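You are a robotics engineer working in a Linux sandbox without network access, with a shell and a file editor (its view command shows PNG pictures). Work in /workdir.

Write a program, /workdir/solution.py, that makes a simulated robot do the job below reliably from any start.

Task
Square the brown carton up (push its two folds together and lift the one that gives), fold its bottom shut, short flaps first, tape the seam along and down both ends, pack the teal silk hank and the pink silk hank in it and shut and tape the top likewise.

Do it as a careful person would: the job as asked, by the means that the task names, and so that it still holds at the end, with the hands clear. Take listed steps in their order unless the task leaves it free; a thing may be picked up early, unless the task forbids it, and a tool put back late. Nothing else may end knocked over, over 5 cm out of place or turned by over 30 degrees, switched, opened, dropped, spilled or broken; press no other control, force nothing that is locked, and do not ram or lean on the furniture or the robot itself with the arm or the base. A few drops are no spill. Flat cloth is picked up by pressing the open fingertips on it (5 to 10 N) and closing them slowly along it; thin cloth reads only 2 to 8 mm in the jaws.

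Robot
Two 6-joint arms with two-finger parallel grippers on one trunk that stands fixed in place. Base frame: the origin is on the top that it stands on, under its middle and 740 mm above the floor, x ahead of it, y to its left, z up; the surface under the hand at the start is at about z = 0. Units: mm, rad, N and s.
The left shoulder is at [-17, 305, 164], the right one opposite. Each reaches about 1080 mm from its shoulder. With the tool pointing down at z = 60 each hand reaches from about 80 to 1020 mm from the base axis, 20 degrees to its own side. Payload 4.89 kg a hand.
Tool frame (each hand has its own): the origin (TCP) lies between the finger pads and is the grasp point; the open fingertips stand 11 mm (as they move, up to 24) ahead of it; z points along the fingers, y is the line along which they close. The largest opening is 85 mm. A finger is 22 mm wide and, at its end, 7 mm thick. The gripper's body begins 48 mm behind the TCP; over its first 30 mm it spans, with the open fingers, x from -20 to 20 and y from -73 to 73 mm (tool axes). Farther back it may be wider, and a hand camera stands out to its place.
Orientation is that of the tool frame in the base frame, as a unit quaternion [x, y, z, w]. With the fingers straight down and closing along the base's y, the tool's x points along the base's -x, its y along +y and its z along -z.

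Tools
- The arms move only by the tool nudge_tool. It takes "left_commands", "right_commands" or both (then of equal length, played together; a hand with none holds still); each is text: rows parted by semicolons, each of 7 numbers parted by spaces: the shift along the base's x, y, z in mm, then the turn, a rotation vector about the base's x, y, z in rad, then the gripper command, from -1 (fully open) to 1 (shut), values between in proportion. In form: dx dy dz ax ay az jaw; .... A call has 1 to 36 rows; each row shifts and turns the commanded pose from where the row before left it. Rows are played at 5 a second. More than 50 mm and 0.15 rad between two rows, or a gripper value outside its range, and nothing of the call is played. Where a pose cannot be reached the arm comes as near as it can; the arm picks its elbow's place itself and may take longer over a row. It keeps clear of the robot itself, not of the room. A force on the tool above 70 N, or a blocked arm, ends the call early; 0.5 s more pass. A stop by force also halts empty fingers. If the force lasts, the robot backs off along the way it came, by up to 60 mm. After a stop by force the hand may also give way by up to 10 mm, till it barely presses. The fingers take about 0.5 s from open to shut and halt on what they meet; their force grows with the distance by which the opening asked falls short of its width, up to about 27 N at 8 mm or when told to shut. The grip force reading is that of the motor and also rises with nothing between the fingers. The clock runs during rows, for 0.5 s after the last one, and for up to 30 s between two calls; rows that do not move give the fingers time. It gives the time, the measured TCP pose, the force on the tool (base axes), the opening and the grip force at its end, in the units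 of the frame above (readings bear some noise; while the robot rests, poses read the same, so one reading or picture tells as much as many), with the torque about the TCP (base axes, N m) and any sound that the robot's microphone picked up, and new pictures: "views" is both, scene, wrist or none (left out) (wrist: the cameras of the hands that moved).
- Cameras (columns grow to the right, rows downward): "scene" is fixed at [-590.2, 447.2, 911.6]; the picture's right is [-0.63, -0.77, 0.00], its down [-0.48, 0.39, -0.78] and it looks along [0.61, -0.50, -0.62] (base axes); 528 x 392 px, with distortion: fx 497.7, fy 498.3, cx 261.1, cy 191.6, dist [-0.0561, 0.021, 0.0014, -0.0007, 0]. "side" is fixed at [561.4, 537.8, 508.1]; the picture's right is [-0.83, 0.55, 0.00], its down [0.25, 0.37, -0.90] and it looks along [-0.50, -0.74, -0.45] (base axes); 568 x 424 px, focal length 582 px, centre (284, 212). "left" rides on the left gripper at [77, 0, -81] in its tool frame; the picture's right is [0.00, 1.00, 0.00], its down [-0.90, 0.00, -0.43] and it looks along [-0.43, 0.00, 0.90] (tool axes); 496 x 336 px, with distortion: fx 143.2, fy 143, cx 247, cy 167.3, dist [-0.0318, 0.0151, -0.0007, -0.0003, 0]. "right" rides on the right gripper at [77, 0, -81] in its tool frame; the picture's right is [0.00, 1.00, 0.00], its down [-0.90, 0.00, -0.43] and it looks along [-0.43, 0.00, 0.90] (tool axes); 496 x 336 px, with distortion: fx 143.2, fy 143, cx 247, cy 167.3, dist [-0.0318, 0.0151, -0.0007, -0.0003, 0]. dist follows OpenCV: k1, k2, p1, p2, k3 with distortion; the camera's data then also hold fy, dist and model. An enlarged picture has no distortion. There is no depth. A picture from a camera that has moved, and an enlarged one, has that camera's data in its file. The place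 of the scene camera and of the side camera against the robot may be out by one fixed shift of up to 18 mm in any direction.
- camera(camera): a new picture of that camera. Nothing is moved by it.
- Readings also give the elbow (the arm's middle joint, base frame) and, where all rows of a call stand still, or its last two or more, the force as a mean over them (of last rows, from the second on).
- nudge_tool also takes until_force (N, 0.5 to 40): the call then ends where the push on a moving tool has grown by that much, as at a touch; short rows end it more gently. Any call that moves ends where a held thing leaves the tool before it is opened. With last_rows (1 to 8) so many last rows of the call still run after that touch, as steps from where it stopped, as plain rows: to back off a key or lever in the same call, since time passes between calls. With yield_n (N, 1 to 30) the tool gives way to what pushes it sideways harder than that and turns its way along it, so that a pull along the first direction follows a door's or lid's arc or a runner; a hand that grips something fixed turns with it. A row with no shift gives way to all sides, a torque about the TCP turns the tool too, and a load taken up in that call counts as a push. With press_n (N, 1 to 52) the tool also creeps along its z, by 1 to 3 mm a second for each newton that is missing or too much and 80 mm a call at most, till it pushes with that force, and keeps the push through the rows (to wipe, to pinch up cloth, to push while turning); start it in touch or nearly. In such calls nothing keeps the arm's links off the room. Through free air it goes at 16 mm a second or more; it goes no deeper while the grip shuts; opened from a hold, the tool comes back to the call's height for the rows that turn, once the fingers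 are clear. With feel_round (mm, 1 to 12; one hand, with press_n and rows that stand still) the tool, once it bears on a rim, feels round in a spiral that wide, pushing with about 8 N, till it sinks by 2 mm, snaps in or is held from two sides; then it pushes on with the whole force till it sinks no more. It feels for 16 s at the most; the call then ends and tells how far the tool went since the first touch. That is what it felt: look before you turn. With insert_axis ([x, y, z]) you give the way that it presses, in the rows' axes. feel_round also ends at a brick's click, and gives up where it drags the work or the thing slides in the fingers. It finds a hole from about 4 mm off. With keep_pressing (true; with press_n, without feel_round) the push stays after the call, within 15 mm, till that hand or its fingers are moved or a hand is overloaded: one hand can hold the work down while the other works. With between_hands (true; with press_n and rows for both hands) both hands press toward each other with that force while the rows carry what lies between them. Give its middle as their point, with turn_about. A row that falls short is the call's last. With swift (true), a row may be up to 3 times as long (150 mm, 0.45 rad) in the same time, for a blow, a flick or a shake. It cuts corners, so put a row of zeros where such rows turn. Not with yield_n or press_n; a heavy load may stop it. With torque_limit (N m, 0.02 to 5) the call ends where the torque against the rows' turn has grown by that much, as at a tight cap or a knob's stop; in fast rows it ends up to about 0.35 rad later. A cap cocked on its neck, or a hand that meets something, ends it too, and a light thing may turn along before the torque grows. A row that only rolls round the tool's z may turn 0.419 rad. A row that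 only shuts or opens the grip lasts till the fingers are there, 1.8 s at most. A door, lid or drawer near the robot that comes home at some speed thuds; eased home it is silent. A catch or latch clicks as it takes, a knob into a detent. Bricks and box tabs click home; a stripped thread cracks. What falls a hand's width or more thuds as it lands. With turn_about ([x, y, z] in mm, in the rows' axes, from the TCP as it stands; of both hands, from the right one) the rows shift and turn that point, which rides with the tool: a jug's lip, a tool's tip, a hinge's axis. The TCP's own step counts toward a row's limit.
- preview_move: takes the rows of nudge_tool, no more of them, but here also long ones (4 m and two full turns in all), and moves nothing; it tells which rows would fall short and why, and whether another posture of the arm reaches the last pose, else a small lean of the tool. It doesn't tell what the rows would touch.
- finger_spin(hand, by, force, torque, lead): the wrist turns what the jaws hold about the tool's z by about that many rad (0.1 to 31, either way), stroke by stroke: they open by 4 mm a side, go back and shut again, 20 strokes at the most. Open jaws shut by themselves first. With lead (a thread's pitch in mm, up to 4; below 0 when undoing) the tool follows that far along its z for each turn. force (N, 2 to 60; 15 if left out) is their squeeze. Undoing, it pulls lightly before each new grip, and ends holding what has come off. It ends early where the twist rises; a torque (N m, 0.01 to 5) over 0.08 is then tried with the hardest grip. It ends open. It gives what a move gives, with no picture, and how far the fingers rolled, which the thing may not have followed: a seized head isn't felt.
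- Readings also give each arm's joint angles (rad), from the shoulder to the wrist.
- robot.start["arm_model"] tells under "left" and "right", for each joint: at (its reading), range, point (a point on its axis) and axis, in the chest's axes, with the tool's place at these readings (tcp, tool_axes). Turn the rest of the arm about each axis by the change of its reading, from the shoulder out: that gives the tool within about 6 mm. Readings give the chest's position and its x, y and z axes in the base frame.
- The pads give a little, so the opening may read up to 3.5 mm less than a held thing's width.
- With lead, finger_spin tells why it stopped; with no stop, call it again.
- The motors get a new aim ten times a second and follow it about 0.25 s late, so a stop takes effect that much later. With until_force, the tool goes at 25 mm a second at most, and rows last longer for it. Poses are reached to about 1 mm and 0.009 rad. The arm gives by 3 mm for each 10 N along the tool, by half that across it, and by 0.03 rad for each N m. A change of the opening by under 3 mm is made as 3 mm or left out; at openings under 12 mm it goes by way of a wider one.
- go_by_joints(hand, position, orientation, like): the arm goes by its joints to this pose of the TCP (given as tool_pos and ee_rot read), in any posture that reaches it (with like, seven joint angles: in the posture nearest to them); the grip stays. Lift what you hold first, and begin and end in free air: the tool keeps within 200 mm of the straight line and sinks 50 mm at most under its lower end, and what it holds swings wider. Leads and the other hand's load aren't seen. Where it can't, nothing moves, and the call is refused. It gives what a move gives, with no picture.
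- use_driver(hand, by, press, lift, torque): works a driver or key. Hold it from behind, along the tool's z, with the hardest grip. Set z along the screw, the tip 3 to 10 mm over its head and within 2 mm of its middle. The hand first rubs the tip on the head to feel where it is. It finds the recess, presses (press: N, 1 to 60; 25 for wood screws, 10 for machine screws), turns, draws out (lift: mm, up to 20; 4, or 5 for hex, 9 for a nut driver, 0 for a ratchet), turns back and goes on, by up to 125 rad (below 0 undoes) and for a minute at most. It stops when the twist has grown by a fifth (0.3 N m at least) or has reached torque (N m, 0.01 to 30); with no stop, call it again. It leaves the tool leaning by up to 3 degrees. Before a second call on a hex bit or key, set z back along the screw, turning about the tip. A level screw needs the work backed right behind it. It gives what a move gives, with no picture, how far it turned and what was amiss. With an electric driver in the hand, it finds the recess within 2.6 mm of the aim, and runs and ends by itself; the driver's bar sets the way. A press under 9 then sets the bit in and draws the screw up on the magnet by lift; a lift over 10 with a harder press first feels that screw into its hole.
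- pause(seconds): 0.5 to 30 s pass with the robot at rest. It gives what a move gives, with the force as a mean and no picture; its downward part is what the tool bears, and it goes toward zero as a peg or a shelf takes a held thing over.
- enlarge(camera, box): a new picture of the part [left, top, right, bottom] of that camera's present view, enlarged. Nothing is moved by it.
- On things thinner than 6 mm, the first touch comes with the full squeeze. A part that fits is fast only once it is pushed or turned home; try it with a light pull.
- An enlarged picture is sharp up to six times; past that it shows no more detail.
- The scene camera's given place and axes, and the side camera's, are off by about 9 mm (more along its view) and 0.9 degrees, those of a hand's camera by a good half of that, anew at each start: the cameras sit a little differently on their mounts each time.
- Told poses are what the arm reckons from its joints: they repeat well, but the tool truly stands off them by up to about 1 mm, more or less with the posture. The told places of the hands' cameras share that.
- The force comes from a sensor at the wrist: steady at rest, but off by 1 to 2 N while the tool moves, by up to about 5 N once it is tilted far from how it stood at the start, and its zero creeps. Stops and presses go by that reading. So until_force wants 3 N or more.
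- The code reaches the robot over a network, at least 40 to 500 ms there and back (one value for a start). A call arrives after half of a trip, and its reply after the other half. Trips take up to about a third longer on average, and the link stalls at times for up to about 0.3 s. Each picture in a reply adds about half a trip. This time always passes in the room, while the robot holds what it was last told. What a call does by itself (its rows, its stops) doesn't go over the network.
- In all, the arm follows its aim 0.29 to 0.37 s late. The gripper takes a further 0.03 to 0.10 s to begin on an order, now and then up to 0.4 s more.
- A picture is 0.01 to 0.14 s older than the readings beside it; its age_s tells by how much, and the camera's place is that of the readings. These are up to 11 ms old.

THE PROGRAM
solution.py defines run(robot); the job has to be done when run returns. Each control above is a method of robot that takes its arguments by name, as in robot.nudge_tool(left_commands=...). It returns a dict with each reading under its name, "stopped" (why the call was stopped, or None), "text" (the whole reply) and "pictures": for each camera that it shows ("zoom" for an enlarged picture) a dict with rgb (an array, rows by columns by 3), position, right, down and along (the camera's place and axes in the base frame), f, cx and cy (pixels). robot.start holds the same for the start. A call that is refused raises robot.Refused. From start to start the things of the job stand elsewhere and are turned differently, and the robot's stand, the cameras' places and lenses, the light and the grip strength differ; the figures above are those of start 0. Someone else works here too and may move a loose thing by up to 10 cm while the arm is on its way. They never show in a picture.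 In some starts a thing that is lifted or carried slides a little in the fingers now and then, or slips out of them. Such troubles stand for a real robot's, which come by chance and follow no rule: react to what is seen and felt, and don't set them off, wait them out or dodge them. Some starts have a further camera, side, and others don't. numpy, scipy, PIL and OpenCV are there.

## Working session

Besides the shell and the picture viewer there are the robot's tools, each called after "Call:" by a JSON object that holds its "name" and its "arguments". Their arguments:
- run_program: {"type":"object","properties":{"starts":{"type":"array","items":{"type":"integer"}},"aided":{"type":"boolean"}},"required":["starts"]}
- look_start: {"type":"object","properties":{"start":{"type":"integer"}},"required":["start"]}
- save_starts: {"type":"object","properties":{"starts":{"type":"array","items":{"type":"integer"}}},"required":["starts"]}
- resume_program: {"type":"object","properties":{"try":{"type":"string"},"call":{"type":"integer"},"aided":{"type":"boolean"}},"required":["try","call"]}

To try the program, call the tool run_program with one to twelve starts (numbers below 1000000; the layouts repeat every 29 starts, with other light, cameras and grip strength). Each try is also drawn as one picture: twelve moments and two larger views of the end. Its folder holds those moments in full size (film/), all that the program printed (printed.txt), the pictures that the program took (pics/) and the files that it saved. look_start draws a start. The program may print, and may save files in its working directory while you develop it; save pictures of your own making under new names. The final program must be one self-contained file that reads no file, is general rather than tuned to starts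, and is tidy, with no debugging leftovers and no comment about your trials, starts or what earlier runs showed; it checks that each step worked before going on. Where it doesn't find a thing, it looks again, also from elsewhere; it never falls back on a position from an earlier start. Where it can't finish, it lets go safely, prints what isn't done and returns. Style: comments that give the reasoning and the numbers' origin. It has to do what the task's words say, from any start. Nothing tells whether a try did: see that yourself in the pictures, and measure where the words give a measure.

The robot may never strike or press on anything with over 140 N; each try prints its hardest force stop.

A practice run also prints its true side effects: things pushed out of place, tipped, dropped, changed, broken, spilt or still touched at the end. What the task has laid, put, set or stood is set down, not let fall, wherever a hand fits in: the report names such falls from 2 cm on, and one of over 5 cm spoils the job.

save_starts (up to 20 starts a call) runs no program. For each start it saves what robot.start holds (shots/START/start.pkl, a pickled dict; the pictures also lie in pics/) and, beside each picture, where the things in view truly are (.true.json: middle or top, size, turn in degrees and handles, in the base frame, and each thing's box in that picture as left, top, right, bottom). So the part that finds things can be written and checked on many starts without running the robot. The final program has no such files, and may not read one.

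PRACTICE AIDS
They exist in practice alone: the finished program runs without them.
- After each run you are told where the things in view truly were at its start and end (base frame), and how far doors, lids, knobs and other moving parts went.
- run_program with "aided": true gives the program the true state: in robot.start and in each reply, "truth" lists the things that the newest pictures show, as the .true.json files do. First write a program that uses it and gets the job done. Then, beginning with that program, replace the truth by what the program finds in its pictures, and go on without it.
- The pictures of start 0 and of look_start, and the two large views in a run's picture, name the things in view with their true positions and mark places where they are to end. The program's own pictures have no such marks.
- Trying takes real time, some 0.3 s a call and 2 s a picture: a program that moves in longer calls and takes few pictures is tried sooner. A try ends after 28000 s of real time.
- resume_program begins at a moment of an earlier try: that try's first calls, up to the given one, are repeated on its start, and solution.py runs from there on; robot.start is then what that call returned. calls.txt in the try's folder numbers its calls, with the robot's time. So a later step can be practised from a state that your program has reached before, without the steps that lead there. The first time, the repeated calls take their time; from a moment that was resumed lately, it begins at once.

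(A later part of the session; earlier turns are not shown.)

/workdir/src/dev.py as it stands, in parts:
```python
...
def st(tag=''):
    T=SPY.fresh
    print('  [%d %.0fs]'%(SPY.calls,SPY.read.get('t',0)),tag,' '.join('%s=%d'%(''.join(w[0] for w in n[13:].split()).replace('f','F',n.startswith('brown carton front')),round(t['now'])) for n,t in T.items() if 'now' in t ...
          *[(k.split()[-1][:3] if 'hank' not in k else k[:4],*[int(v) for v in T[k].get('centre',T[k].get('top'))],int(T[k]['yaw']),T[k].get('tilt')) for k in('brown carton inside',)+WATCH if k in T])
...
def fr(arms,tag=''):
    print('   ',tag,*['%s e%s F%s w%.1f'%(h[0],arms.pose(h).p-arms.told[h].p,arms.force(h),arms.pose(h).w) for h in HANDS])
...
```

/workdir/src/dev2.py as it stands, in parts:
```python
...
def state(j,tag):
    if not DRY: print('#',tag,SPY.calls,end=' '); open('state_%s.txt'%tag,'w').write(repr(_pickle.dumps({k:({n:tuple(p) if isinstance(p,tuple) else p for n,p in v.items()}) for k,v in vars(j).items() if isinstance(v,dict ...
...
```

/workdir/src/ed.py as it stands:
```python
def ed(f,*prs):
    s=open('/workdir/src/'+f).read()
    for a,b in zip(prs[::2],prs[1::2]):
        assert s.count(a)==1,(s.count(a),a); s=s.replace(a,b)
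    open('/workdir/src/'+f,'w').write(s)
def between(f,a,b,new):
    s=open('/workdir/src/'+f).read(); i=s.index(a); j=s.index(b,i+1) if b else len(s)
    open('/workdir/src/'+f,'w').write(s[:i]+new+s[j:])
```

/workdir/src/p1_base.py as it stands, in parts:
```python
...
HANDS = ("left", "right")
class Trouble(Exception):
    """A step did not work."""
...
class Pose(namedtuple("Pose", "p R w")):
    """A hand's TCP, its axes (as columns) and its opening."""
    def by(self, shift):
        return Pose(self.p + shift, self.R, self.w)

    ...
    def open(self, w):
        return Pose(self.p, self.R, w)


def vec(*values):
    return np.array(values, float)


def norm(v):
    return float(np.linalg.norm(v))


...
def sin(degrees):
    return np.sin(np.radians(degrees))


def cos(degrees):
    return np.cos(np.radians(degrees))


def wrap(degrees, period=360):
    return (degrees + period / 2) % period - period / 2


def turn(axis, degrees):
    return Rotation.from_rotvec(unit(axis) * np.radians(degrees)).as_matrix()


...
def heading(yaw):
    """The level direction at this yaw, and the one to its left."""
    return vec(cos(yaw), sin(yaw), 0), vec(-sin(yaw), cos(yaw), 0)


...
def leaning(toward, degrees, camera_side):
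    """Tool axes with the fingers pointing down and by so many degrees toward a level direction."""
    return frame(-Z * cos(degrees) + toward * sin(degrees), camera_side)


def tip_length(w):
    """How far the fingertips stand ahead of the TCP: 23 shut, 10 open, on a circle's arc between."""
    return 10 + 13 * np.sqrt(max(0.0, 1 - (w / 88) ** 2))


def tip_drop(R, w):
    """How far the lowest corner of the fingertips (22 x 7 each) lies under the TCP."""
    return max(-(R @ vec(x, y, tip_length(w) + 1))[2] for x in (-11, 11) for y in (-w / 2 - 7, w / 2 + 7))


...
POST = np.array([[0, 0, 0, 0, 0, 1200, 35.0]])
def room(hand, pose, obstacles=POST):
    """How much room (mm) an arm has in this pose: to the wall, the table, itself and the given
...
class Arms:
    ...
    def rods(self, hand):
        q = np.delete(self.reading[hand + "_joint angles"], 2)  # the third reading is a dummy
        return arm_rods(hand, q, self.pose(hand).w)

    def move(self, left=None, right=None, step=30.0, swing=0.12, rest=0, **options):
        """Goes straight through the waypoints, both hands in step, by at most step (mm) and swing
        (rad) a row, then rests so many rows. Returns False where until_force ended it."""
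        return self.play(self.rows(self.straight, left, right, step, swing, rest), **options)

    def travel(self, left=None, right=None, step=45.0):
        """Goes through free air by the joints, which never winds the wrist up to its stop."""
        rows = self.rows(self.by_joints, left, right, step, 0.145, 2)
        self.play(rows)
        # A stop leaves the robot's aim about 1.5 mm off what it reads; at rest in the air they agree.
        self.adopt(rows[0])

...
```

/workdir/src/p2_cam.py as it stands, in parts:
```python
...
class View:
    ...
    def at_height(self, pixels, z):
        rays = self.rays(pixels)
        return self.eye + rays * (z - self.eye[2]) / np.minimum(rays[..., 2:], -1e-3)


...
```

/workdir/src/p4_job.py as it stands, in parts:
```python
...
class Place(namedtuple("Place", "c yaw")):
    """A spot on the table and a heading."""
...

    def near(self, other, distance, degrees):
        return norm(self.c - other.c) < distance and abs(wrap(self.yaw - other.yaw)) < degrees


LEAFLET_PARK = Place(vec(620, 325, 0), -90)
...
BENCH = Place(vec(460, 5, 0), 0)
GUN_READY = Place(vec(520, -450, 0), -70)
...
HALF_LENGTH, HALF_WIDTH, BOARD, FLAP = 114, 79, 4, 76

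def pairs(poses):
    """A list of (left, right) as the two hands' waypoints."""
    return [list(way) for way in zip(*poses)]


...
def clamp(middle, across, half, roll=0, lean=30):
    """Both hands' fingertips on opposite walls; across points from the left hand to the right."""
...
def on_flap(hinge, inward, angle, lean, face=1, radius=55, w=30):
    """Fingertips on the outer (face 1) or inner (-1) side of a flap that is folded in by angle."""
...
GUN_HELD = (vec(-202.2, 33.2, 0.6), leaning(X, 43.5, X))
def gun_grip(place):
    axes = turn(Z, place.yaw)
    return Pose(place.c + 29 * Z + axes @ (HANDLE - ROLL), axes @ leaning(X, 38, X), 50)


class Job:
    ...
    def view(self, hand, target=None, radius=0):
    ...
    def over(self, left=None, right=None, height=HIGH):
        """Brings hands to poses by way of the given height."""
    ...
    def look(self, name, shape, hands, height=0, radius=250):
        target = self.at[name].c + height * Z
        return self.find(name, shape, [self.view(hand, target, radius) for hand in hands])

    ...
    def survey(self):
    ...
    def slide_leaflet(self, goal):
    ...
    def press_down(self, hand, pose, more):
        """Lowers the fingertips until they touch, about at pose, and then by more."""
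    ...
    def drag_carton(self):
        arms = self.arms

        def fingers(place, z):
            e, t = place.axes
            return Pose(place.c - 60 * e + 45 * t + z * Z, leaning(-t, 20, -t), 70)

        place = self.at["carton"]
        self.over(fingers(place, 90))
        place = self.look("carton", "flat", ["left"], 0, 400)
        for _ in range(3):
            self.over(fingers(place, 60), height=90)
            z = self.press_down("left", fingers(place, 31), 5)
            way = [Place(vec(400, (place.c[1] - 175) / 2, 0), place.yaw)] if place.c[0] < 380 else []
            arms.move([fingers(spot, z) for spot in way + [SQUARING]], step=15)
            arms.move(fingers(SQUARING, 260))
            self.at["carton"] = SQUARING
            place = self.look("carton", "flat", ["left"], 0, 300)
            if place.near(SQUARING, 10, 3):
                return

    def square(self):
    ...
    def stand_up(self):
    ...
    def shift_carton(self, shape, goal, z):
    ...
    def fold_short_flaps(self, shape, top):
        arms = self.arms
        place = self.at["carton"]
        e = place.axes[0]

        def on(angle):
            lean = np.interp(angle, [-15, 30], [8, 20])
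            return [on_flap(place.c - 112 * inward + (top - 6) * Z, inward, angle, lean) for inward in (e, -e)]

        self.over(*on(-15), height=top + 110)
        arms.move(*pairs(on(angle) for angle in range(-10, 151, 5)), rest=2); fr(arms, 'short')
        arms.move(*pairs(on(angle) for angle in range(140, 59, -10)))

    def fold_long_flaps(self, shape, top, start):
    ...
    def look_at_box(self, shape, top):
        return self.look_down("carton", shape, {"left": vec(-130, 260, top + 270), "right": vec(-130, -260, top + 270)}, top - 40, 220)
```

Call:
{"name": "run_program", "arguments": {"starts": [4,3], "aided": true}}

```text
start 4: the program ran to its end; ended at 127 s after 77 calls; force stops 0; side effects: none; picture: runs/052_start4/film.png
truly, at the start (base frame, mm): brown carton middle [168.0, -131.0, 2.0], turned -111.0 degrees; teal silk hank middle [232.0, 165.0, 27.0], turned -63.0 degrees; brown carton inside top [131.0, -117.0, 79.0], turned -111.0 degrees; pink silk hank middle [156.0, 126.0, 27.0], turned -63.0 degrees; carton leaflet middle [503.0, -190.0, 133.0], turned -106.0 degrees; blue towel middle [290.0, 366.0, 26.0], its own corners [[234.0, 280.0, 9.0], [267.0, 335.0, 1.0], [325.0, 450.0, 1.0], [230.0, 330.0, 14.0]], 16% lying open; brown carton back top flap middle [192.0, -301.0, 11.0], turned to 0.0 degrees (shut 90.0, open 0.0); brown carton front top flap middle [246.0, -161.0, 2.0], turned to 0.0 degrees (shut 90.0, open 0.0); brown carton left top flap middle [255.0, -127.0, 8.0], turned to 0.0 degrees (shut 90.0, open 0.0)
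truly, at the end (base frame, mm): brown carton middle [418.0, -78.0, 2.0], turned -111.0 degrees; teal silk hank middle [232.0, 165.0, 27.0], turned -63.0 degrees; brown carton inside top [381.0, -64.0, 79.0], turned -111.0 degrees; pink silk hank middle [156.0, 126.0, 27.0], turned -63.0 degrees; brown carton left wall middle [454.0, 15.0, 78.0], turned to 80.6 degrees (shut 90.0, open 0.0); brown carton right wall middle [374.0, -194.0, 77.0], turned to 80.6 degrees (shut 90.0, open 0.0); brown carton left bottom flap middle [380.0, 44.0, 78.0], turned to 0.0 degrees (shut 90.0, open 0.0); brown carton left top flap middle [529.0, -14.0, 78.0], turned to 0.3 degrees (shut 90.0, open 0.0); brown carton right top flap middle [449.0, -222.0, 77.0], turned to 0.0 degrees (shut 90.0, open 0.0); brown carton right bottom flap middle [299.0, -165.0, 77.0], turned to -0.0 degrees (shut 90.0, open 0.0); brown carton back wall middle [410.0, -101.0, 154.0], turned to 99.4 degrees (shut 90.0, open 0.0); brown carton back top flap middle [488.0, -131.0, 153.0], turned to 0.0 degrees (shut 90.0, open 0.0); brown carton back bottom flap middle [331.0, -71.0, 153.0], turned to 0.0 degrees (shut 90.0, open 0.0); brown carton front bottom flap middle [340.0, -48.0, 2.0], turned to 0.1 degrees (shut 90.0, open 0.0); brown carton front top flap middle [497.0, -108.0, 2.0], turned to 0.1 degrees (shut 90.0, open 0.0); carton leaflet middle [626.0, 324.0, 133.0], turned -90.0 degrees
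truly, parts that move: brown carton back top flap turns from 90 (shut) to 0 (open) degrees: 0 at the start, 0 to 0 on the way, 0 at the end; brown carton front top flap turns from 90 (shut) to 0 (open) degrees: 0 at the start, 0 to 0.1 on the way, 0.1 at the end; brown carton left top flap turns from 90 (shut) to 0 (open) degrees: 0 at the start, 0 to 0.4 on the way, 0.3 at the end; brown carton back wall turns from 90 (shut) to 0 (open) degrees: 178 at the start, 45 to 178 on the way, 99.4 at the end; brown carton left wall turns from 90 (shut) to 0 (open) degrees: 2 at the start, 2 to 135 on the way, 80.6 at the end; brown carton back bottom flap turns from 90 (shut) to 0 (open) degrees: 0 at the start, 0 to 0 on the way, 0 at the end; brown carton front bottom flap turns from 90 (shut) to 0 (open) degrees: 0 at the start, 0 to 0.1 on the way, 0.1 at the end; brown carton left bottom flap turns from 90 (shut) to 0 (open) degrees: 0 at the start, 0 to 0 on the way, 0 at the end

start 3: the program ran to its end; ended at 185 s after 92 calls; force stops 1, the hardest at 85 N; side effects: post carton back bottom is still touched; post carton front bottom is still touched; picture: runs/052_start3/film.png
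truly, at the start (base frame, mm): brown carton middle [95.0, -197.0, 2.0], turned -67.0 degrees; teal silk hank middle [112.0, 214.0, 27.0], turned 3.0 degrees; brown carton inside top [59.0, -213.0, 79.0], turned -67.0 degrees; pink silk hank middle [117.0, 128.0, 27.0], turned 3.0 degrees; carton leaflet middle [474.0, -265.0, 133.0], turned -91.0 degrees; red tape gun middle [159.0, -586.0, 29.0], turned 3.0 degrees; brown carton left top flap middle [155.0, -134.0, 8.0], turned to 0.0 degrees (shut 90.0, open 0.0); brown carton front top flap middle [172.0, -164.0, 2.0], turned to 0.0 degrees (shut 90.0, open 0.0)
truly, at the end (base frame, mm): brown carton middle [462.0, -73.0, 121.0], turned 1.0 degrees; teal silk hank middle [112.0, 214.0, 27.0], turned 3.0 degrees; brown carton inside top [461.0, 4.0, 161.0], turned 1.0 degrees; pink silk hank middle [117.0, 128.0, 27.0], turned 3.0 degrees; brown carton back bottom flap middle [460.0, 69.0, 204.0], turned to 17.7 degrees (shut 90.0, open 0.0); brown carton front bottom flap middle [462.0, -61.0, 204.0], turned to 17.7 degrees (shut 90.0, open 0.0); brown carton back wall middle [460.0, 81.0, 122.0], turned to 90.1 degrees (shut 90.0, open 0.0); brown carton left bottom flap middle [387.0, 3.0, 169.0], turned to 80.7 degrees (shut 90.0, open 0.0); brown carton right bottom flap middle [535.0, 5.0, 169.0], turned to 80.8 degrees (shut 90.0, open 0.0); brown carton left wall middle [349.0, 3.0, 121.0], turned to 89.9 degrees (shut 90.0, open 0.0); brown carton right wall middle [573.0, 5.0, 121.0], turned to 89.9 degrees (shut 90.0, open 0.0); brown carton back top flap middle [460.0, 80.0, 38.0], turned to 1.0 degrees (shut 90.0, open 0.0); brown carton front top flap middle [462.0, -73.0, 38.0], turned to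 0.4 degrees (shut 90.0, open 0.0); brown carton left top flap middle [350.0, 3.0, 42.0], turned to 0.3 degrees (shut 90.0, open 0.0); brown carton right top flap middle [573.0, 5.0, 42.0], turned to 0.0 degrees (shut 90.0, open 0.0); carton leaflet middle [628.0, 324.0, 133.0], turned -91.0 degrees
truly, parts that move: brown carton left top flap turns from 90 (shut) to 0 (open) degrees: 0 at the start, 0 to 0.3 on the way, 0.3 at the end; brown carton front top flap turns from 90 (shut) to 0 (open) degrees: 0 at the start, 0 to 0.4 on the way, 0.4 at the end; brown carton right top flap turns from 90 (shut) to 0 (open) degrees: -0 at the start, -0 to -0 on the way, 0 at the end; brown carton back top flap turns from 90 (shut) to 0 (open) degrees: 0 at the start, 0 to 1 on the way, 1 at the end; brown carton back wall turns from 90 (shut) to 0 (open) degrees: 178 at the start, 45.1 to 178 on the way, 90.1 at the end; brown carton back bottom flap turns from 90 (shut) to 0 (open) degrees: 0 at the start, 0 to 17.8 on the way, 17.7 at the end; brown carton left wall turns from 90 (shut) to 0 (open) degrees: 2 at the start, 2 to 134.9 on the way, 89.9 at the end; brown carton left bottom flap turns from 90 (shut) to 0 (open) degrees: 0 at the start, 0 to 148.3 on the way, 80.7 at the end
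```

```bash
cd /workdir; for d in runs/052*; do grep -v '^ *$' $d/printed.txt | cut -c1-200; done
```

```text
  [24 37s] leaflet  [ 474. -265.] -91  ('ins', 59, -213, 79, -67, None)
  [31 50s] leaflet  [628. 324.] -91  ('ins', 59, -213, 79, -67, None)
  [36 64s] carton flat [  95.4 -197.6] -67 lw=2 ('ins', 59, -213, 79, -67, None)
  [44 80s] carton flat [ 427.6 -122.8] -72 lw=2 ('ins', 390, -135, 79, -72, None)
# dragged 44   [48 86s] carton flat [ 427.6 -122.8] -72 lw=2 ('ins', 390, -135, 79, -72, None)
    squeeze l e[-3.   9.6  0.3] F[-11.2  35.8   8.5] w39.1 r e[  5.  -10.7   2.8] F[ 12.  -36.6   1.1] w40.3
    105 l e[-0.1 -1.  -0.2] F[ 1.7 -1.1  1. ] w39.1 r e[0.9 0.1 0.7] F[-0.8 -1.5  0.2] w40.3
    130 l e[ 0.1 -0.2 -0.2] F[ 1.6 -0.7  1.1] w39.1 r e[0.4 0.4 0.5] F[-0.3 -1.6 -0.8] w40.3
  [61 112s] carton tube [ 429.2 -126.8] -72 lw=81 ('ins', 388, -128, 79, -72, None)
    clamp l e[-1.   3.2 -0.7] F[-2.6  9.7 -0.5] w72.8 r e[ 0.7 -2.4 -0.1] F[ 3.3 -9.9 -0.1] w71.3
    stop#66 stopped in row 4 (left hand): the held thing left the tool; the commanded pose is now the 
  [71 134s] carton open [ 434.4 -121.1] -72 lw=89 ('ins', 434, -120, 161, -72, None)
    clamp l e[-1.1  2.7 -1.8] F[-3.8 12.9 -0.2] w68.7 r e[ 1.1 -3.3 -0.1] F[  3.8 -12.8  -0.2] w70.5
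  [80 154s] carton open [458.9   5. ] 1 lbf=8 rbf=6 lw=89 ('ins', 458, 5, 161, 1, None)
# bench 80     short l e[1.4 0.6 1.1] F[ 2.1 -0.9  2.4] w30.4 r e[-0.7 -0.4  0.8] F[-1.4 -0.3  3.4] w29.9
  [88 175s] carton short [458.7   4. ] 1 lbf=79 lw=90 rbf=80 ('ins', 458, 4, 161, 1, None)
    long30 l e[ 0.4 13.8  2. ] F[-0.8 47.8  3.3] w30.7 r e[  2.5 -13.9   1.8] F[  1.5 -47.6   2.3] w30.7
    stop#92 stopped in row 4 (left hand): the force on the tool passed its limit at 85 N (the readings
look_at_box('long',169); state(j,'folded')
                                                                                                             ~~~~~~~~~~~~~~~~~^^^^^^^^^^^^
  File "solution.py", line 717, in fold_long_flaps
    arms.move(*pairs(on(angle) for angle in range(35, 96, 5)), rest=1); fr(arms, 'long')
    ~~~~~~~~~^^^^^^^^^^^^^^^^^^^^^^^^^^^^^^^^^^^^^^^^^^^^^^^^^^^^^^^^^
  File "solution.py", line 245, in move
    return self.play(self.rows(self.straight, left, right, step, swing, rest), **options)
           ~~~~~~~~~^^^^^^^^^^^^^^^^^^^^^^^^^^^^^^^^^^^^^^^^^^^^^^^^^^^^^^^^^^^^^^^^^^^^^
  File "solution.py", line 311, in play
    raise Trouble(f"the robot stopped: {stop}")
<run_path>.Trouble: the robot stopped: stopped in row 4 (left hand): the force on the tool passed its limit at 85 N (the readings are from after the stop); the commanded pose is now the measured one
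  [24 34s] leaflet  [ 503. -190.] -106 lw=2 ('ins', 131, -117, 79, -111, None)
  [31 47s] leaflet  [626. 324.] -90  ('ins', 131, -117, 79, -111, None)
  [36 59s] carton flat [ 167.9 -131.2] -111 lw=2 ('ins', 131, -117, 79, -111, None)
  [44 73s] carton flat [413.6 -92.8] -112 lw=2 ('ins', 377, -78, 79, -112, None)
  [52 85s] carton flat [414.9 -89.2] -111 lw=2 ('ins', 378, -75, 79, -111, None)
  [60 96s] carton flat [414.9 -89.2] -111 lw=2 ('ins', 378, -75, 79, -111, None)
# dragged 60   [64 102s] carton flat [414.9 -89.2] -111 lw=2 ('ins', 378, -75, 79, -111, None)
    squeeze l e[ 4.6 10.9  0.5] F[12.5 37.2  4.4] w40.4 r e[-3.5 -9.5  1. ] F[-14.8 -39.8   2.3] w40.4
    105 l e[-0.8 -0.1 -0.3] F[-1.  -0.4  1.6] w40.0 r e[1.  0.6 0.8] F[-0.6 -0.7  3. ] w40.4
    130 l e[-0.9  0.1 -0.2] F[-0.2 -1.4  1.7] w40.0 r e[0.4 0.5 0.7] F[-0.5  0.5  2.7] w40.4
  [77 127s] carton tube [413.5 -89.6] -111 lw=81 ('ins', 381, -64, 79, -111, None)
^^^^^
  File "solution.py", line 844, in main
    j=Job(robot); j.survey(); j.slide_leaflet(LEAFLET_PARK); j.drag_carton(); state(j,'dragged'); j.square(); j.stand_up(); j.shift_carton('open',BENCH,122)
                                                                                                              ~~~~~~~~~~^^
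  File "solution.py", line 666, in stand_up
    arms.move(*clamp(place.c + 75 * Z, e, HALF_LENGTH + 25, -45))
    ~~~~~~~~~^^^^^^^^^^^^^^^^^^^^^^^^^^^^^^^^^^^^^^^^^^^^^^^^^^^^
  File "solution.py", line 245, in move
    return self.play(self.rows(self.straight, left, right, step, swing, rest), **options)
           ~~~~~~~~~^^^^^^^^^^^^^^^^^^^^^^^^^^^^^^^^^^^^^^^^^^^^^^^^^^^^^^^^^^^^^^^^^^^^^
  File "solution.py", line 294, in play
    raise Trouble(f"the {hand} hand cannot reach {np.round(pose.p)}")
<run_path>.Trouble: the right hand cannot reach [ 350. -247.  108.]
```

```bash
cd /workdir; for d in runs/029* runs/030* runs/031*; do echo $d; grep -v '^ *$' $d/printed.txt | grep -v '^\[.*TOUCH' | cut -c1-150 | sed 's/\[(\[.*//' | tail -32; done; sed -n '/^def main/,$p' runs/030_start8/solution.py
```

```text
runs/029_start8
[102.2]  | l [399.1 -14.2 226.6] e[ 0.  -0.2  0.5] a0.3 F[0.  6.5 1.9] w30.4 | r [ 441.4 -183.2  226.7] e[ 0.5 -1.2  0.6] a0.6 F[ 0.  -2.7  2.3] w30.4
    45 {'right b': 45, 'left b': 45, 'left wall': 89, 'front top': 1, 'back top': 1} 
[106.3]  | l [383.5  48.7 229.4] e[ 0.4 -1.2 -1. ] a0.3 F[0.4 2.2 1. ] w30.4 | r [ 456.7 -246.1  230.3] e[-0.2 -0.2 -0.1] a0.6 F[-0.1  1.6  0.7] w30.4
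    back {'left b': 21, 'right b': 21, 'left wall': 89, 'front top': 1, 'back top': 1} 
[112.2]  | l [403.8 -33.5 191. ] e[-0.1  0.1  1.2] a0.2 F[0.9 4.4 4.4] w30.4 | r [ 436.  -163.2  191.2] e[-0.1 -0.8  1.4] a0.6 F[ 0.7 -0.9  4.7] w30.4
    90 {'right b': 90, 'left b': 89, 'left wall': 89, 'back top': 1, 'front top': 1} 
[116.4]  | l [394.4   5.1 236.1] e[ 0.1 -0.1 -0.7] a0.3 F[1.5 2.4 0.3] w30.1 | r [ 445.2 -201.7  236.4] e[-0.5 -0.5 -0.4] a0.6 F[-0.1  1.4  0. ] w30.4
    back {'left b': 46, 'right b': 47, 'left wall': 89, 'back top': 1, 'front top': 1} 
[121.3]  | l [404.3 -34.  174.1] e[ 0.4 -0.4  0.6] a0.3 F[1.1 3.1 4.7] w30.4 | r [ 436.2 -162.8  174. ] e[ 0.1 -0.4  0.5] a0.5 F[0.3 0.2 4.4] w30.4
    110 {'left b': 110, 'right b': 111, 'left wall': 88, 'back top': 1, 'front top': 1} 
[125.5]  | l [399.1 -14.2 226.1] e[ 0.  -0.2 -0. ] a0.3 F[0.6 2.2 0.2] w30.4 | r [ 440.4 -182.5  225.8] e[-0.5 -0.5 -0.3] a0.6 F[-0.1  1.2  0.3] w30.4
    back {'right b': 58, 'left b': 58, 'left wall': 88, 'back top': 1, 'front top': 1} 
[130.4]  | l [402.6 -29.2 157.5] e[-0.1 -0.6  0.5] a0.4 F[1.6 0.  3.4] w30.4 | r [ 437.7 -167.4  157.9] e[0.4 0.  0.9] a0.4 F[-0.4  1.8  4. ] w30.4
    130 {'left b': 130, 'right b': 130, 'left wall': 88, 'back top': 1, 'front top': 1} 
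[134.6]  | l [402.2 -28.2 207.5] e[-0.3 -0.4 -0.7] a0.3 F[0.4 2.3 0.5] w30.4 | r [ 437.5 -168.6  207.9] e[-0.  -0.4 -0.3] a0.5 F[0.  1.1 0. ] w30.4
    back {'left b': 70, 'right b': 70, 'left wall': 89, 'front top': 1, 'back top': 1} 
[140.4]  | l [401.3 -22.2 145.8] e[ 0.5 -1.2  0.4] a0.5 F[1.4 0.2 3.2] w30.4 | r [ 439.3 -175.   146.2] e[ 0.1 -0.   0.8] a0.5 F[0.1 3.3 2.4] w30.1
    lim {'left b': 144, 'right b': 144, 'left wall': 89, 'front top': 1, 'back top': 1} 
[145.5]  | l [401.1 -22.4 217.5] e[ 0.1 -0.6 -0.4] a0.3 F[1.8 1.7 0.6] w30.4 | r [ 438.6 -174.5  217.9] e[-0.4 -0.3  0. ] a0.5 F[-0.4  1.4 -0.2] w30.4
    back {'left b': 81, 'right b': 81, 'left wall': 89, 'back top': 1, 'front top': 1} 
[147.0]  | l [400.5 -22.1 318.3] e[-0.5 -0.3  0.4] a0.3 F[ 1.   2.1 -0.2] w30.4 | r [ 438.9 -174.6  318.1] e[-0.1 -0.4  0.2] a0.5 F[0.  1.2 0.2] w30.4
     {'right b': 81, 'left b': 81, 'left wall': 89, 'back top': 1, 'front top': 1} 
    wait {'right b': 81, 'left b': 81, 'left wall': 89, 'back top': 1, 'front top': 1} 
runs/030_start8
[136.1]  | l [387.3  29.9 288.4] e[0.4 0.1 0.9] a0.1 F[ 0.6  2.  -0.6] w30.4 | r [ 452.5 -226.4  288.1] e[-0.3  0.1  0.4] a0.1 F[-0.7  1.  -0.1] w30.4
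     {'right b': 70, 'left b': 70, 'left wall': 89, 'back top': 1, 'front top': 1} 
[142.9]  | l [515.3 -71.8 241.5] e[ 0.5  0.5 -0.1] a0.3 F[-0.3  2.7  1.1] w30.1 | r [ 323.8 -123.9  241.9] e[ 0.6 -0.2  0.3] a0.2 F[-0.2  0.5 -0.9] w3
    0 {'left b': 70, 'right b': 70, 'left wall': 88, 'front top': 1, 'back top': 1} 
[144.6]  | l [506.8 -73.3 243. ] e[2.4 1.8 0.4] a0.6 F[6.9 5.6 0.6] w30.7 | r [ 331.9 -122.2  242.1] e[-1.7 -1.3 -0.5] a0.4 F[-8.3 -3.5 -0.9] w30.7
    10 {'back b': 8, 'front b': 8, 'left b': 70, 'right b': 70, 'left wall': 90, 'back top': 1, 'front top': 1} 
[146.3]  | l [506.4 -72.2 243.8] e[12.6  5.8  2.3] a1.9 F[35.8 14.3  0.7] w30.7 | r [ 334.2 -121.4  241.9] e[-10.   -3.4   0.4] a1.4 F[-37.1 -11.3   3
    20 {'back b': 8, 'front b': 8, 'left b': 70, 'right b': 70, 'left wall': 90, 'back top': 1} 
[147.8]  | l [508.6 -70.7 243.1] e[25.2 10.   4.9] a3.9 F[4.4 2.5 1.2] w30.4 | r [ 335.6 -120.6  242.5] e[-19.   -5.3   4.3] a2.5 F[-4.8 -0.9  1.2] w3
5,hold=2); st(b,a)
    ~~~~~~^^^^^^^^^^^^^^^^^^^^^^
  File "solution.py", line 54, in move
    return s.play(seq+[seq[-1]]*hold,tag,quiet,**kw)
           ~~~~~~^^^^^^^^^^^^^^^^^^^^^^^^^^^^^^^^^^^
  File "solution.py", line 114, in play
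    if 'as much as was asked' not in s.last['stopped']: raise RuntimeError(s.last['stopped'])
                                                        ^^^^^^^^^^^^^^^^^^^^^^^^^^^^^^^^^^^^^
RuntimeError: stopped in row 5 (right hand): the force on the tool passed its limit at 70 N (the readings are from after the stop); the commanded pose
runs/031_start8
[169.1]  | l [385.6  35.8 317.2] e[ 0.5  0.  -0.6] a0.2 F[0.4 1.9 0.5] w30.4 | r [ 454.5 -232.5  317.8] e[ 0.1 -0.   0. ] a0.2 F[-0.7  1.6  0.3] w30.4
     {'left b': 81, 'right b': 81, 'left wall': 89, 'back top': 1, 'front top': 1} 
[176.4]  | l [506.4 -74.6 242. ] e[ 2.   0.5 -0.6] a0.6 F[4.1 2.5 0. ] w30.4 | r [ 333.  -120.9  242.3] e[-0.6 -0.  -0.3] a0.3 F[-4.4 -1.  -0.9] w30.4
    10 {'front b': 9, 'back b': 9, 'left b': 80, 'right b': 81, 'left wall': 89, 'front top': 1, 'back top': 1} 
[177.9]  | l [502.3 -75.3 242.7] e[3.2 1.2 0.4] a0.7 F[ 6.4  3.9 -0.1] w30.4 | r [ 337.6 -120.2  242.1] e[-1.3 -0.7 -0.2] a0.3 F[-6.8 -2.4 -1. ] w30.4
    15 {'back b': 14, 'front b': 14, 'left b': 81, 'right b': 81, 'left wall': 89, 'back top': 1, 'front top': 1} 
[179.4]  | l [497.3 -76.6 241.5] e[ 3.5  1.4 -0. ] a0.6 F[8.7 5.8 0.4] w30.4 | r [ 341.7 -119.   240.8] e[-2.5 -1.  -0.7] a0.5 F[-8.6 -3.9 -1.2] w30.4
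    20 {'back b': 19, 'front b': 18, 'left b': 81, 'right b': 81, 'left wall': 90, 'back top': 1, 'front top': 1} 
[180.9]  | l [495.9 -76.1 240.5] e[7.4 3.3 0.4] a1.0 F[17.   7.6  0.9] w30.4 | r [ 344.9 -118.   239.6] e[-4.6 -1.4 -0.5] a0.9 F[-17.4  -6.5  -1.2] w3
    25 {'back b': 21, 'front b': 21, 'left b': 82, 'right b': 82, 'left wall': 90, 'back top': 1, 'front top': 1} 
[182.4]  | l [493.1 -77.2 239. ] e[9.7 3.5 0.8] a1.4 F[22.4 10.1  1.5] w30.7 | r [ 348.5 -117.1  236.9] e[-6.1 -1.8 -1.3] a1.1 F[-22.9  -8.2  -1.5] w3
    30 {'back b': 24, 'front b': 24, 'left b': 83, 'right b': 83, 'left wall': 90, 'back top': 1, 'front top': 1} 
[184.9]  | l [472.  -84.4 230.4] e[2.5 0.1 1.2] a0.5 F[4.2 3.4 2.4] w30.4 | r [ 368.1 -112.2  230.7] e[-0.4 -0.7  1.5] a0.5 F[-3.6 -0.9  2.3] w30.1
    45 {'back b': 43, 'front b': 44, 'right b': 86, 'left b': 86, 'left wall': 90, 'back top': 1, 'front top': 2} 
[186.8]  | l [461.  -86.8 217.4] e[2.4 0.6 1.2] a0.4 F[4.  2.  4.7] w30.4 | r [ 379.  -109.   217.9] e[-0.4 -0.4  1.7] a0.5 F[-4.  -0.9  2.6] w30.1
    60 {'back b': 58, 'front b': 59, 'left b': 88, 'right b': 88, 'left wall': 90, 'back top': 1, 'front top': 2} 
[188.5]  | l [455.9 -88.1 207.7] e[2.6 0.7 2.5] a0.7 F[5.3 3.  6.5] w30.4 | r [ 384.2 -107.3  207.2] e[-0.5 -0.1  2. ] a0.4 F[-5.2 -1.9  5.1] w30.4
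    75 {'back b': 71, 'front b': 74, 'left b': 89, 'right b': 89, 'left wall': 90, 'front top': 2, 'back top': 1} 
[190.0]  | l [453.8 -88.9 199.7] e[2.7 0.5 2. ] a0.7 F[3.3 4.3 6.8] w30.4 | r [ 386.3 -106.9  200. ] e[-0.6 -0.3  2.3] a0.4 F[-3.8 -1.9  5.3] w30.4
    85 {'back b': 83, 'front b': 83, 'left b': 89, 'right b': 89, 'left wall': 90, 'back top': 1, 'front top': 2} 
[191.3]  | l [451.9 -89.1 195.9] e[1.6 0.5 2.1] a0.6 F[3.2 1.7 6.6] w30.4 | r [ 387.4 -106.5  196.2] e[-0.3 -0.1  2.4] a0.4 F[-3.1 -0.4  5.1] w30.4
    90 {'back b': 88, 'front b': 88, 'left b': 90, 'right b': 90, 'left wall': 90, 'back top': 1, 'front top': 2} 
[193.1]  | l [452.1 -89.2 193.8] e[2.2 0.5 3.2] a0.6 F[ 2.8  2.9 10. ] w30.4 | r [ 387.7 -106.5  194.4] e[-0.4 -0.2  3.8] a0.3 F[-2.7 -0.9  9.1] w30.4
    94 {'back b': 90, 'front b': 90, 'left b': 90, 'right b': 90, 'left wall': 90, 'back top': 1, 'front top': 1} 
[194.4]  | l [452.1 -89.1 193.5] e[2.4 0.7 6.2] a0.7 F[ 3.2  3.7 17. ] w30.7 | r [ 387.7 -106.4  194.2] e[-0.6 -0.2  6.9] a0.4 F[-3.3 -1.3 15.2] w30.7
    98 {'back b': 90, 'front b': 90, 'left b': 90, 'right b': 90, 'left wall': 90, 'back top': 1, 'front top': 1} 
[198.7]  | l [494.5 -77.7 241. ] e[ 0.7  0.3 -0.5] a0.3 F[-1.3  1.4  0.8] w30.4 | r [ 344.7 -118.8  241.3] e[ 0.5 -0.8 -0.2] a0.4 F[ 0.8  0.5 -0.6] w3
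    back {'front b': 50, 'back b': 50, 'right b': 87, 'left b': 87, 'left wall': 90, 'front top': 2, 'back top': 1} 
def main(robot):
    b=Bot(robot); c=V(419,-98,0); e,t=axes(-75)
    L=lambda al,rho=55:dict(right=onflap(c-77*t+167*Z,t,al,rho,28),left=onflap(c+77*t+167*Z,-t,al,rho,28))
    up=lambda D,z:{h:(p+Z*z,R,w) for h,(p,R,w) in D.items()}
    b.move(left=(b.p['left']+Z*80-e*60,),right=(b.p['right']+Z*80+e*60,)); st(b)
    b.travel(**up(L(-20),70)); b.move(**L(-20),quiet=1)
    for a in (0,10,20,30,45,60,75,85,90):
        b.move(**L(a),step=5,hold=2); st(b,a)
    b.zoom('side','a1',c+170*Z,180)
    b.move(**L(94),step=5,hold=2); st(b,94)
    b.move(**L(98),step=5,hold=2); st(b,98)
    b.move(**both([L(a) for a in range(90,15,-5)]),hold=3); st(b,'back')
    b.zoom('side','a2',c+170*Z,180); b.pic('left','a3')
```

```bash
cd /workdir/src; python3 - <<'EOF'
from ed import *
ed('p4_job.py',"lean = np.interp(angle, [-15, 30], [8, 20])","lean = np.interp(angle, [-15, 30, 120, 160], [8, 20, 20, 4])",
"range(-10, 151, 5)), rest=2)","range(-10, 161, 5)), rest=2)","range(140, 59, -10)","range(150, 59, -10)",
"leaning(-t, 20, -t), 70)","turn(t, -2) @ leaning(-t, 20, -t), 70)",
"""fingers(place, 31), 5)\n""","""fingers(place, 31), 7); fr(arms, 'press %s' % arms.reading['left_wrist_torque'])\n""")
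open('p4_job.py','a').write('''
    def drag_gun(self, goal):
        arms = self.arms
        place = self.at["gun"]
        R = leaning(-heading(-20)[0], 22, heading(-20)[0])

        def fingers(spot, z):
            return Pose(spot.c + z * Z, turn(Z, spot.yaw - self.home["gun"].yaw) @ R, 70)

        top = 54 + tip_drop(R, 70)
        self.over(right=fingers(place, top + 60), height=200)
        place = self.look("gun", "", ["right"], 30, 300)
        z = self.press_down("right", fingers(place, top), 4); fr(arms, 'press %s' % arms.reading['right_wrist_torque'])
        lane = Place(vec(450, -570, 0), self.home["gun"].yaw)
        arms.move(right=[fingers(lane, z), fingers(goal, z)], step=15, swing=0.08)
        arms.move(right=fingers(goal, z + 120))
        self.at["gun"] = goal
        self.look("gun", "", ["right"], 30, 300)

    def tape(self, top):
        arms = self.arms
        box = self.at["carton"]
        c, (e, t) = box.c, box.axes

        def across_seam(rise):
            R = leaning(e, 30, -e)
            return Pose(c - 20 * e + (top + rise) * Z - R @ vec(11, 0, tip_length(56)), R, 56)

        def beside_seam(rise):
            R = leaning(-t, 25, t)
            return Pose(c + 64 * t + (top + rise) * Z - R @ vec(11, 0, tip_length(80)), R, 80)

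        def roller(s, z, tilt):
            nose, back = e * sin(tilt) - Z * cos(tilt), Z * sin(tilt) + e * cos(tilt)
            axes = np.column_stack([nose, back, np.cross(nose, back)])
            return Pose(c - s * e + (top + z) * Z + axes @ held[0], axes @ held[1], 0)

        held = GUN_HELD
        self.over(across_seam(70), gun_grip(self.at["gun"]).by(70 * Z), height=top + 110)
        grip = gun_grip(self.look("gun", "", ["right"], 30, 300))
        self.look("carton", "long", ["left"], top, 400)
        arms.move([across_seam(50), across_seam(-8)], step=8, rest=1); fr(arms, 'hold')
        arms.move(right=grip, step=15)
        arms.move(right=grip.open(0), rest=2)
        arms.least_opening["right"] = 12
        name, shape = "held", "0"; self.view("right")
        arms.travel(right=[grip.by(50 * Z).open(0), roller(-150, -30, 5).by(-120 * t), roller(-138, -57, 5)])
        shape = "1"; self.view("right"); st('air'); fr(arms, 'air')
        arms.move(right=roller(-117, -57, 5), step=4, rest=1); fr(arms, 'wall')
        arms.move(right=roller(-117, -4, 5), step=8); fr(arms, 'up')
        arms.move(right=[roller(s, z, 5) for s, z in ((-124, 4), (-120, 18), (-104, 18), (-102, 10))]); fr(arms, 'corner')
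        arms.move(right=roller(-30, 10, 5), step=10); fr(arms, 'half')
        arms.move(across_seam(50), step=15)
        arms.travel([across_seam(70).by(120 * t), beside_seam(40).by(30 * t)])
        arms.move([beside_seam(5), beside_seam(-10)], step=10); fr(arms, 'side')
        shape = "2"; self.view("right"); self.view("left"); st('side')
        arms.move(right=[roller(*at) for at in ((10, 10, 20), (50, 7.5, 40), (95, 4.5, 54), (112, 4.5, 54))], step=10); fr(arms, 'end')
        arms.move(right=[roller(s, z, 54) for s, z in ((134, 5), (134, -16), (122, -16))], step=7); fr(arms, 'wall2')
        arms.move(right=roller(122, -57, 54), step=8); fr(arms, 'down')
        arms.move(right=roller(123.5, -57, 36), swing=0.05); fr(arms, 'cut')
        arms.move(right=[roller(136, -57, 36), roller(136, 30, 25), roller(60, 40, 20).by(-100 * t)])
        grip = gun_grip(GUN_READY).open(0)
        arms.travel(right=[grip.by(60 * Z), grip.by(14 * Z)])
        shape = "3"; self.view("right")
        arms.move(right=grip, step=4, rest=1); fr(arms, 'put')
        del arms.least_opening["right"]
        arms.move(right=grip.open(45), rest=2)
        arms.move(beside_seam(100).by(30 * t), grip.open(45).by(120 * Z))
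        self.look("gun", "", ["right"], 30, 300)

    def tip_over(self, shape, low, high):
        arms = self.arms
        place = self.at["carton"]
        self.over(*clamp(place.c + (low + 40) * Z, -place.axes[1], HALF_WIDTH + 40, 45), height=260)
        place = self.look("carton", shape, HANDS, low, 400)

        def held(k, rise, gap):
            middle = place.c + k * (BENCH.c - place.c) + (rise + low * cos(90 * k) + high * sin(90 * k)) * Z
            return clamp(middle, -heading(place.yaw + k * (BENCH.yaw - place.yaw))[1], HALF_WIDTH + gap, 45 - 90 * k)

        arms.move(*held(0, 0, 12))
        arms.move(*held(0, 0, -4), step=4, rest=2); fr(arms, 'clamp')
        arms.move(*pairs(held(k, 8, -4) for k in np.linspace(0, 1, 19)), step=20)
        arms.move(*held(1, 0, -4), step=3, rest=1)
        arms.move(*held(1, 0, 6), step=3)
        arms.move(*held(1, 20, 40))
        self.at["carton"] = BENCH

    def spread_long_flaps(self):
        arms = self.arms
        place = self.at["carton"]
        t = place.axes[1]

        def on(angle):
            return [on_flap(place.c - 77 * inward + 93 * Z, inward, angle, 15, -1, 60) for inward in (-t, t)]

        self.over(*on(10), height=220)
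        arms.move(*pairs(on(angle) for angle in range(5, -71, -5)), rest=1, until_force=15); fr(arms, 'spread')
        arms.move(*pairs(on(angle) for angle in range(-60, -19, 10)))
''')
EOF
cat > e.py <<'EOF'
WATCH=('red tape gun',)
def main(robot):
    j=Job(robot); j.survey(); j.slide_leaflet(LEAFLET_PARK); j.drag_carton(); j.square(); j.stand_up(); j.shift_carton('open',BENCH,122)
    j.look_at_box('open',169); j.fold_short_flaps('open',169); j.look_at_box('short',169); j.fold_long_flaps('',169,-20); j.look_at_box('long',169); state(j,'folded')
    j.drag_gun(GUN_READY); state(j,'gun'); j.tape(169); j.look_at_box('taped',169); state(j,'taped'); j.tip_over('taped',122,114); j.tip_over('end',114,47.5)
    j.look_at_box('up',95); state(j,'up'); j.spread_long_flaps(); j.look_at_box('spread',95)
EOF
./mk; ./dr 3
```

```text
    !! ['run', 'main', 'square'] {'rightself': (7, array([ 438., -147.,  138.]))}
    !! ['run', 'main', 'square'] {'rightself': (7, array([ 435., -136.,  129.]))}
    !! ['run', 'main', 'square'] {'rightself': (7, array([ 433., -133.,  127.]))}
    !! ['run', 'main', 'drag_gun'] {'rightik': (-1, array([ 463.1, -547.5,   70.6]))}
n main
    j.drag_gun(GUN_READY); state(j,'gun'); j.tape(169); j.look_at_box('taped',169); state(j,'taped'); j.tip_over('taped',122,114); j.tip_over('end',114,47.5)
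    ~~~~~~~~~~^^^^^^^^^^^
  File "/workdir/solution.py", line 736, in drag_gun
    arms.move(right=[fingers(lane, z), fingers(goal, z)], step=15, swing=0.08)
    ~~~~~~~~~^^^^^^^^^^^^^^^^^^^^^^^^^^^^^^^^^^^^^^^^^^^^^^^^^^^^^^^^^^^^^^^^^
  File "/workdir/solution.py", line 245, in move
    return self.play(self.rows(self.straight, left, right, step, swing, rest), **options)
           ~~~~~~~~~^^^^^^^^^^^^^^^^^^^^^^^^^^^^^^^^^^^^^^^^^^^^^^^^^^^^^^^^^^^^^^^^^^^^^
  File "/workdir/solution.py", line 895, in _checked
    return _play(s,rows,**k)
  File "/workdir/solution.py", line 294, in play
    raise Trouble(f"the {hand} hand cannot reach {np.round(pose.p)}")
<run_path>.Trouble: the right hand cannot reach [ 459. -555.   71.]
dry done
```

```bash
cd /workdir/src; python3 - <<'EOF'
from ed import *
between('p4_job.py',"    def drag_gun(","    def tape(",'''    def roomiest(self, hand, choices, poses):
        """The first of the choices whose poses leave the arm 35 mm of room, else the one with most."""
        other = np.vstack([POST, self.arms.rods(HANDS[hand == "left"])])
        best = (0, None)
        for choice in choices:
            least = 35
            for pose in poses(choice):
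                least = min(least, room(hand, pose, other))
                if least <= best[0]:
                    break
            else:
                best = (least, choice)
            if least == 35:
                break
        if best[1] is None:
            raise Trouble(f"the {hand} hand has no room to get at it")
        print('   choice', best)
        return best[1]

    def drag_gun(self, goal):
        arms = self.arms

        def fingers(spot, rise, side, lean):
            side = heading(spot.yaw + side)[0]
            R = leaning(side, lean, side)
            return Pose(spot.c - R @ vec(0, 0, tip_length(70)), R, 70).at_height(54 + rise + tip_drop(R, 70))

        def way():
            inward = norm(goal.c - GUN_READY.c) < norm(place.c - GUN_READY.c)
            return [place, Place((place.c + goal.c) / 2, place.yaw if inward else goal.yaw), goal]

        place = self.at["gun"]
        style = self.roomiest("right", [(side, lean) for lean in (0, 12, -12, 24, -24, 35, -35) for side in range(0, 360, 15)],
                              lambda style: [fingers(place, 150, *style)] + [fingers(spot, 0, *style) for spot in along(way())])
        self.over(right=fingers(place, 60, *style), height=200)
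        place = self.look("gun", "", ["right"], 30, 300)
        z = self.press_down("right", fingers(place, 0, *style), 5); fr(arms, 'press %s' % arms.reading['right_wrist_torque'])
        arms.move(right=[fingers(spot, 0, *style).at_height(z) for spot in way()[1:]], step=15, swing=0.08)
        arms.move(right=fingers(goal, 120, *style))
        self.at["gun"] = goal
        self.look("gun", "", ["right"], 30, 300)

''')
ed('p4_job.py',"def pairs(poses):",'''def along(places, count=6):
    """Places spaced out along a way."""
    return [a.toward(b, k) for a, b in zip(places, places[1:]) for k in np.linspace(0, 1, count + 1)]


def pairs(poses):''',"    def near(self","""    def toward(self, other, k):
        return Place(self.c + k * (other.c - self.c), self.yaw + k * wrap(other.yaw - self.yaw))

    def near(self""")
EOF
./mk; ./dr 3; ./dr 24 | grep -i -E 'gun|choice'
```

```text
    !! ['run', 'main', 'square'] {'rightself': (7, array([ 438., -147.,  138.]))}
    !! ['run', 'main', 'square'] {'rightself': (7, array([ 435., -136.,  129.]))}
    !! ['run', 'main', 'square'] {'rightself': (7, array([ 433., -133.,  127.]))}
   choice (35, (135, 12))
  [117 214s] air  ('ins', 59, -213, 79, -67, None) ('gun', 159, -586, 29, 3, 0)
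  [126 230s] side  ('ins', 59, -213, 79, -67, None) ('gun', 159, -586, 29, 3, 0)
dry done
   choice (35, (120, 12))
  [117 213s] air  ('ins', 148, -176, 79, -81, None) ('gun', 115, -617, 29, 10, 0)
  [126 230s] side  ('ins', 148, -176, 79, -81, None) ('gun', 115, -617, 29, 10, 0)
```

Call:
{"name": "run_program", "arguments": {"starts": [4], "aided": true}}

```text
start 4: the program ran to its end; ended at 129 s after 80 calls; force stops 0; side effects: none; picture: runs/053_start4/film.png
truly, at the start (base frame, mm): brown carton middle [168.0, -131.0, 2.0], turned -111.0 degrees; teal silk hank middle [232.0, 165.0, 27.0], turned -63.0 degrees; brown carton inside top [131.0, -117.0, 79.0], turned -111.0 degrees; pink silk hank middle [156.0, 126.0, 27.0], turned -63.0 degrees; carton leaflet middle [503.0, -190.0, 133.0], turned -106.0 degrees; blue towel middle [290.0, 366.0, 26.0], its own corners [[234.0, 280.0, 9.0], [267.0, 335.0, 1.0], [325.0, 450.0, 1.0], [230.0, 330.0, 14.0]], 16% lying open; brown carton back top flap middle [192.0, -301.0, 11.0], turned to 0.0 degrees (shut 90.0, open 0.0); brown carton front top flap middle [246.0, -161.0, 2.0], turned to 0.0 degrees (shut 90.0, open 0.0); brown carton left top flap middle [255.0, -127.0, 8.0], turned to 0.0 degrees (shut 90.0, open 0.0)
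truly, at the end (base frame, mm): brown carton middle [416.0, -103.0, 2.0], turned -88.0 degrees; teal silk hank middle [232.0, 165.0, 27.0], turned -63.0 degrees; brown carton inside top [376.0, -104.0, 79.0], turned -88.0 degrees; pink silk hank middle [156.0, 126.0, 27.0], turned -63.0 degrees; brown carton left wall middle [412.0, -4.0, 78.0], turned to 80.1 degrees (shut 90.0, open 0.0); brown carton right wall middle [421.0, -227.0, 77.0], turned to 80.1 degrees (shut 90.0, open 0.0); brown carton left top flap middle [492.0, -1.0, 78.0], turned to 0.3 degrees (shut 90.0, open 0.0); brown carton left bottom flap middle [332.0, -7.0, 78.0], turned to 0.0 degrees (shut 90.0, open 0.0); brown carton right bottom flap middle [341.0, -230.0, 77.0], turned to -0.0 degrees (shut 90.0, open 0.0); brown carton right top flap middle [501.0, -224.0, 77.0], turned to 0.0 degrees (shut 90.0, open 0.0); brown carton back wall middle [417.0, -128.0, 153.0], turned to 99.9 degrees (shut 90.0, open 0.0); brown carton back bottom flap middle [333.0, -131.0, 153.0], turned to 0.0 degrees (shut 90.0, open 0.0); brown carton back top flap middle [501.0, -125.0, 153.0], turned to 0.0 degrees (shut 90.0, open 0.0); brown carton front top flap middle [500.0, -99.0, 2.0], turned to 0.1 degrees (shut 90.0, open 0.0); brown carton front bottom flap middle [332.0, -106.0, 2.0], turned to 0.1 degrees (shut 90.0, open 0.0); order board middle [194.0, 145.0, 3.0], turned -153.0 degrees
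truly, parts that move: brown carton back top flap turns from 90 (shut) to 0 (open) degrees: 0 at the start, 0 to 0 on the way, 0 at the end; brown carton front top flap turns from 90 (shut) to 0 (open) degrees: 0 at the start, 0 to 0.1 on the way, 0.1 at the end; brown carton left top flap turns from 90 (shut) to 0 (open) degrees: 0 at the start, 0 to 0.3 on the way, 0.3 at the end; brown carton back wall turns from 90 (shut) to 0 (open) degrees: 178 at the start, 45.1 to 178 on the way, 99.9 at the end; brown carton left wall turns from 90 (shut) to 0 (open) degrees: 2 at the start, 2 to 134.9 on the way, 80.1 at the end; brown carton back bottom flap turns from 90 (shut) to 0 (open) degrees: 0 at the start, 0 to 0 on the way, 0 at the end; brown carton front bottom flap turns from 90 (shut) to 0 (open) degrees: 0 at the start, 0 to 0.1 on the way, 0.1 at the end; brown carton left bottom flap turns from 90 (shut) to 0 (open) degrees: 0 at the start, 0 to 0 on the way, 0 at the end
```

```bash
cd /workdir; W=170 src/show
```

```text
runs/053_start4
  [24 34s] leaflet  [ 503. -190.] -106 lw=2 ('ins', 131, -117, 79, -111, None) ('gun', 116, -569, 29, -1, 0)
  [31 47s] leaflet  [627. 324.] -90  ('ins', 131, -117, 79, -111, None)
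  [36 60s] carton flat [ 167.9 -131.2] -111 lw=2 ('ins', 131, -117, 79, -111, None)
    press [0.09, -0.18, 0.14] l e[-0.1 -0.4  5.7] F[-5.   2.5 17.7] w71.2 r e[-0.1  0.1  0.1] F[0.2 1.  0.4] w85.0
    stop#43 stopped in row 3 (left hand): the held thing left the tool; the commanded pose is now the 
  [45 75s] carton flat [ 418.5 -114. ] -90 lw=2 ('ins', 379, -114, 79, -90, None)
    press [0.11, -0.23, -0.05] l e[-0.1 -0.2  6. ] F[-3.3 -0.1 15.8] w71.2 r e[-0.1  0.   0.2] F[-0.1  0.8  0.5] w85.0
    stop#52 stopped in row 3 (left hand): the held thing left the tool; the commanded pose is now the 
  [54 87s] carton flat [ 417.5 -111.3] -89 lw=2 ('ins', 378, -112, 79, -89, None)
    press [0.12, -0.09, -0.05] l e[ 0.5 -0.5  6.2] F[-2.6  1.1 15.3] w71.2 r e[-0.1  0.   0.1] F[ 0.   0.8 -0.2] w85.0
    stop#61 stopped in row 3 (left hand): the held thing left the tool; the commanded pose is now the 
  [63 99s] carton flat [ 416.5 -112.6] -88 lw=2 ('ins', 377, -114, 79, -88, None)
  [67 104s] carton flat [ 416.5 -112.6] -88 lw=2 ('ins', 377, -114, 79, -88, None)
    squeeze l e[ 0.8 11.4  0.3] F[-1.  34.9  8.5] w40.0 r e[  1.8 -10.8   1.5] F[  0.5 -36.3   0.8] w40.0
    105 l e[ 1.1  0.8 -0.3] F[-0.3 -0.7  1.2] w40.0 r e[ 0.2 -0.2  0.7] F[-0.5 -0.2  2.7] w40.0
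    130 l e[ 0.8  0.4 -0.1] F[-0.1 -0.3  2.9] w40.0 r e[-0.1 -0.8  0.9] F[-1.2  0.7  2.5] w40.0
  [80 129s] carton tube [ 415.9 -115.5] -88 lw=80 ('ins', 376, -104, 79, -88, None)
 in run
    try: main(SPY)
         ~~~~^^^^^
  File "solution.py", line 976, in main
    j=Job(robot); j.survey(); j.slide_leaflet(LEAFLET_PARK); j.drag_carton(); j.square(); j.stand_up(); j.shift_carton('open',BENCH,122)
                                                                                          ~~~~~~~~~~^^
  File "solution.py", line 674, in stand_up
    arms.move(*clamp(place.c + 75 * Z, e, HALF_LENGTH + 25, -45))
    ~~~~~~~~~^^^^^^^^^^^^^^^^^^^^^^^^^^^^^^^^^^^^^^^^^^^^^^^^^^^^
  File "solution.py", line 245, in move
    return self.play(self.rows(self.straight, left, right, step, swing, rest), **options)
           ~~~~~~~~~^^^^^^^^^^^^^^^^^^^^^^^^^^^^^^^^^^^^^^^^^^^^^^^^^^^^^^^^^^^^^^^^^^^^^
  File "solution.py", line 294, in play
    raise Trouble(f"the {hand} hand cannot reach {np.round(pose.p)}")
<run_path>.Trouble: the right hand cannot reach [ 417. -276.   90.]
80 129.1 s enlarge
05:57:15
```

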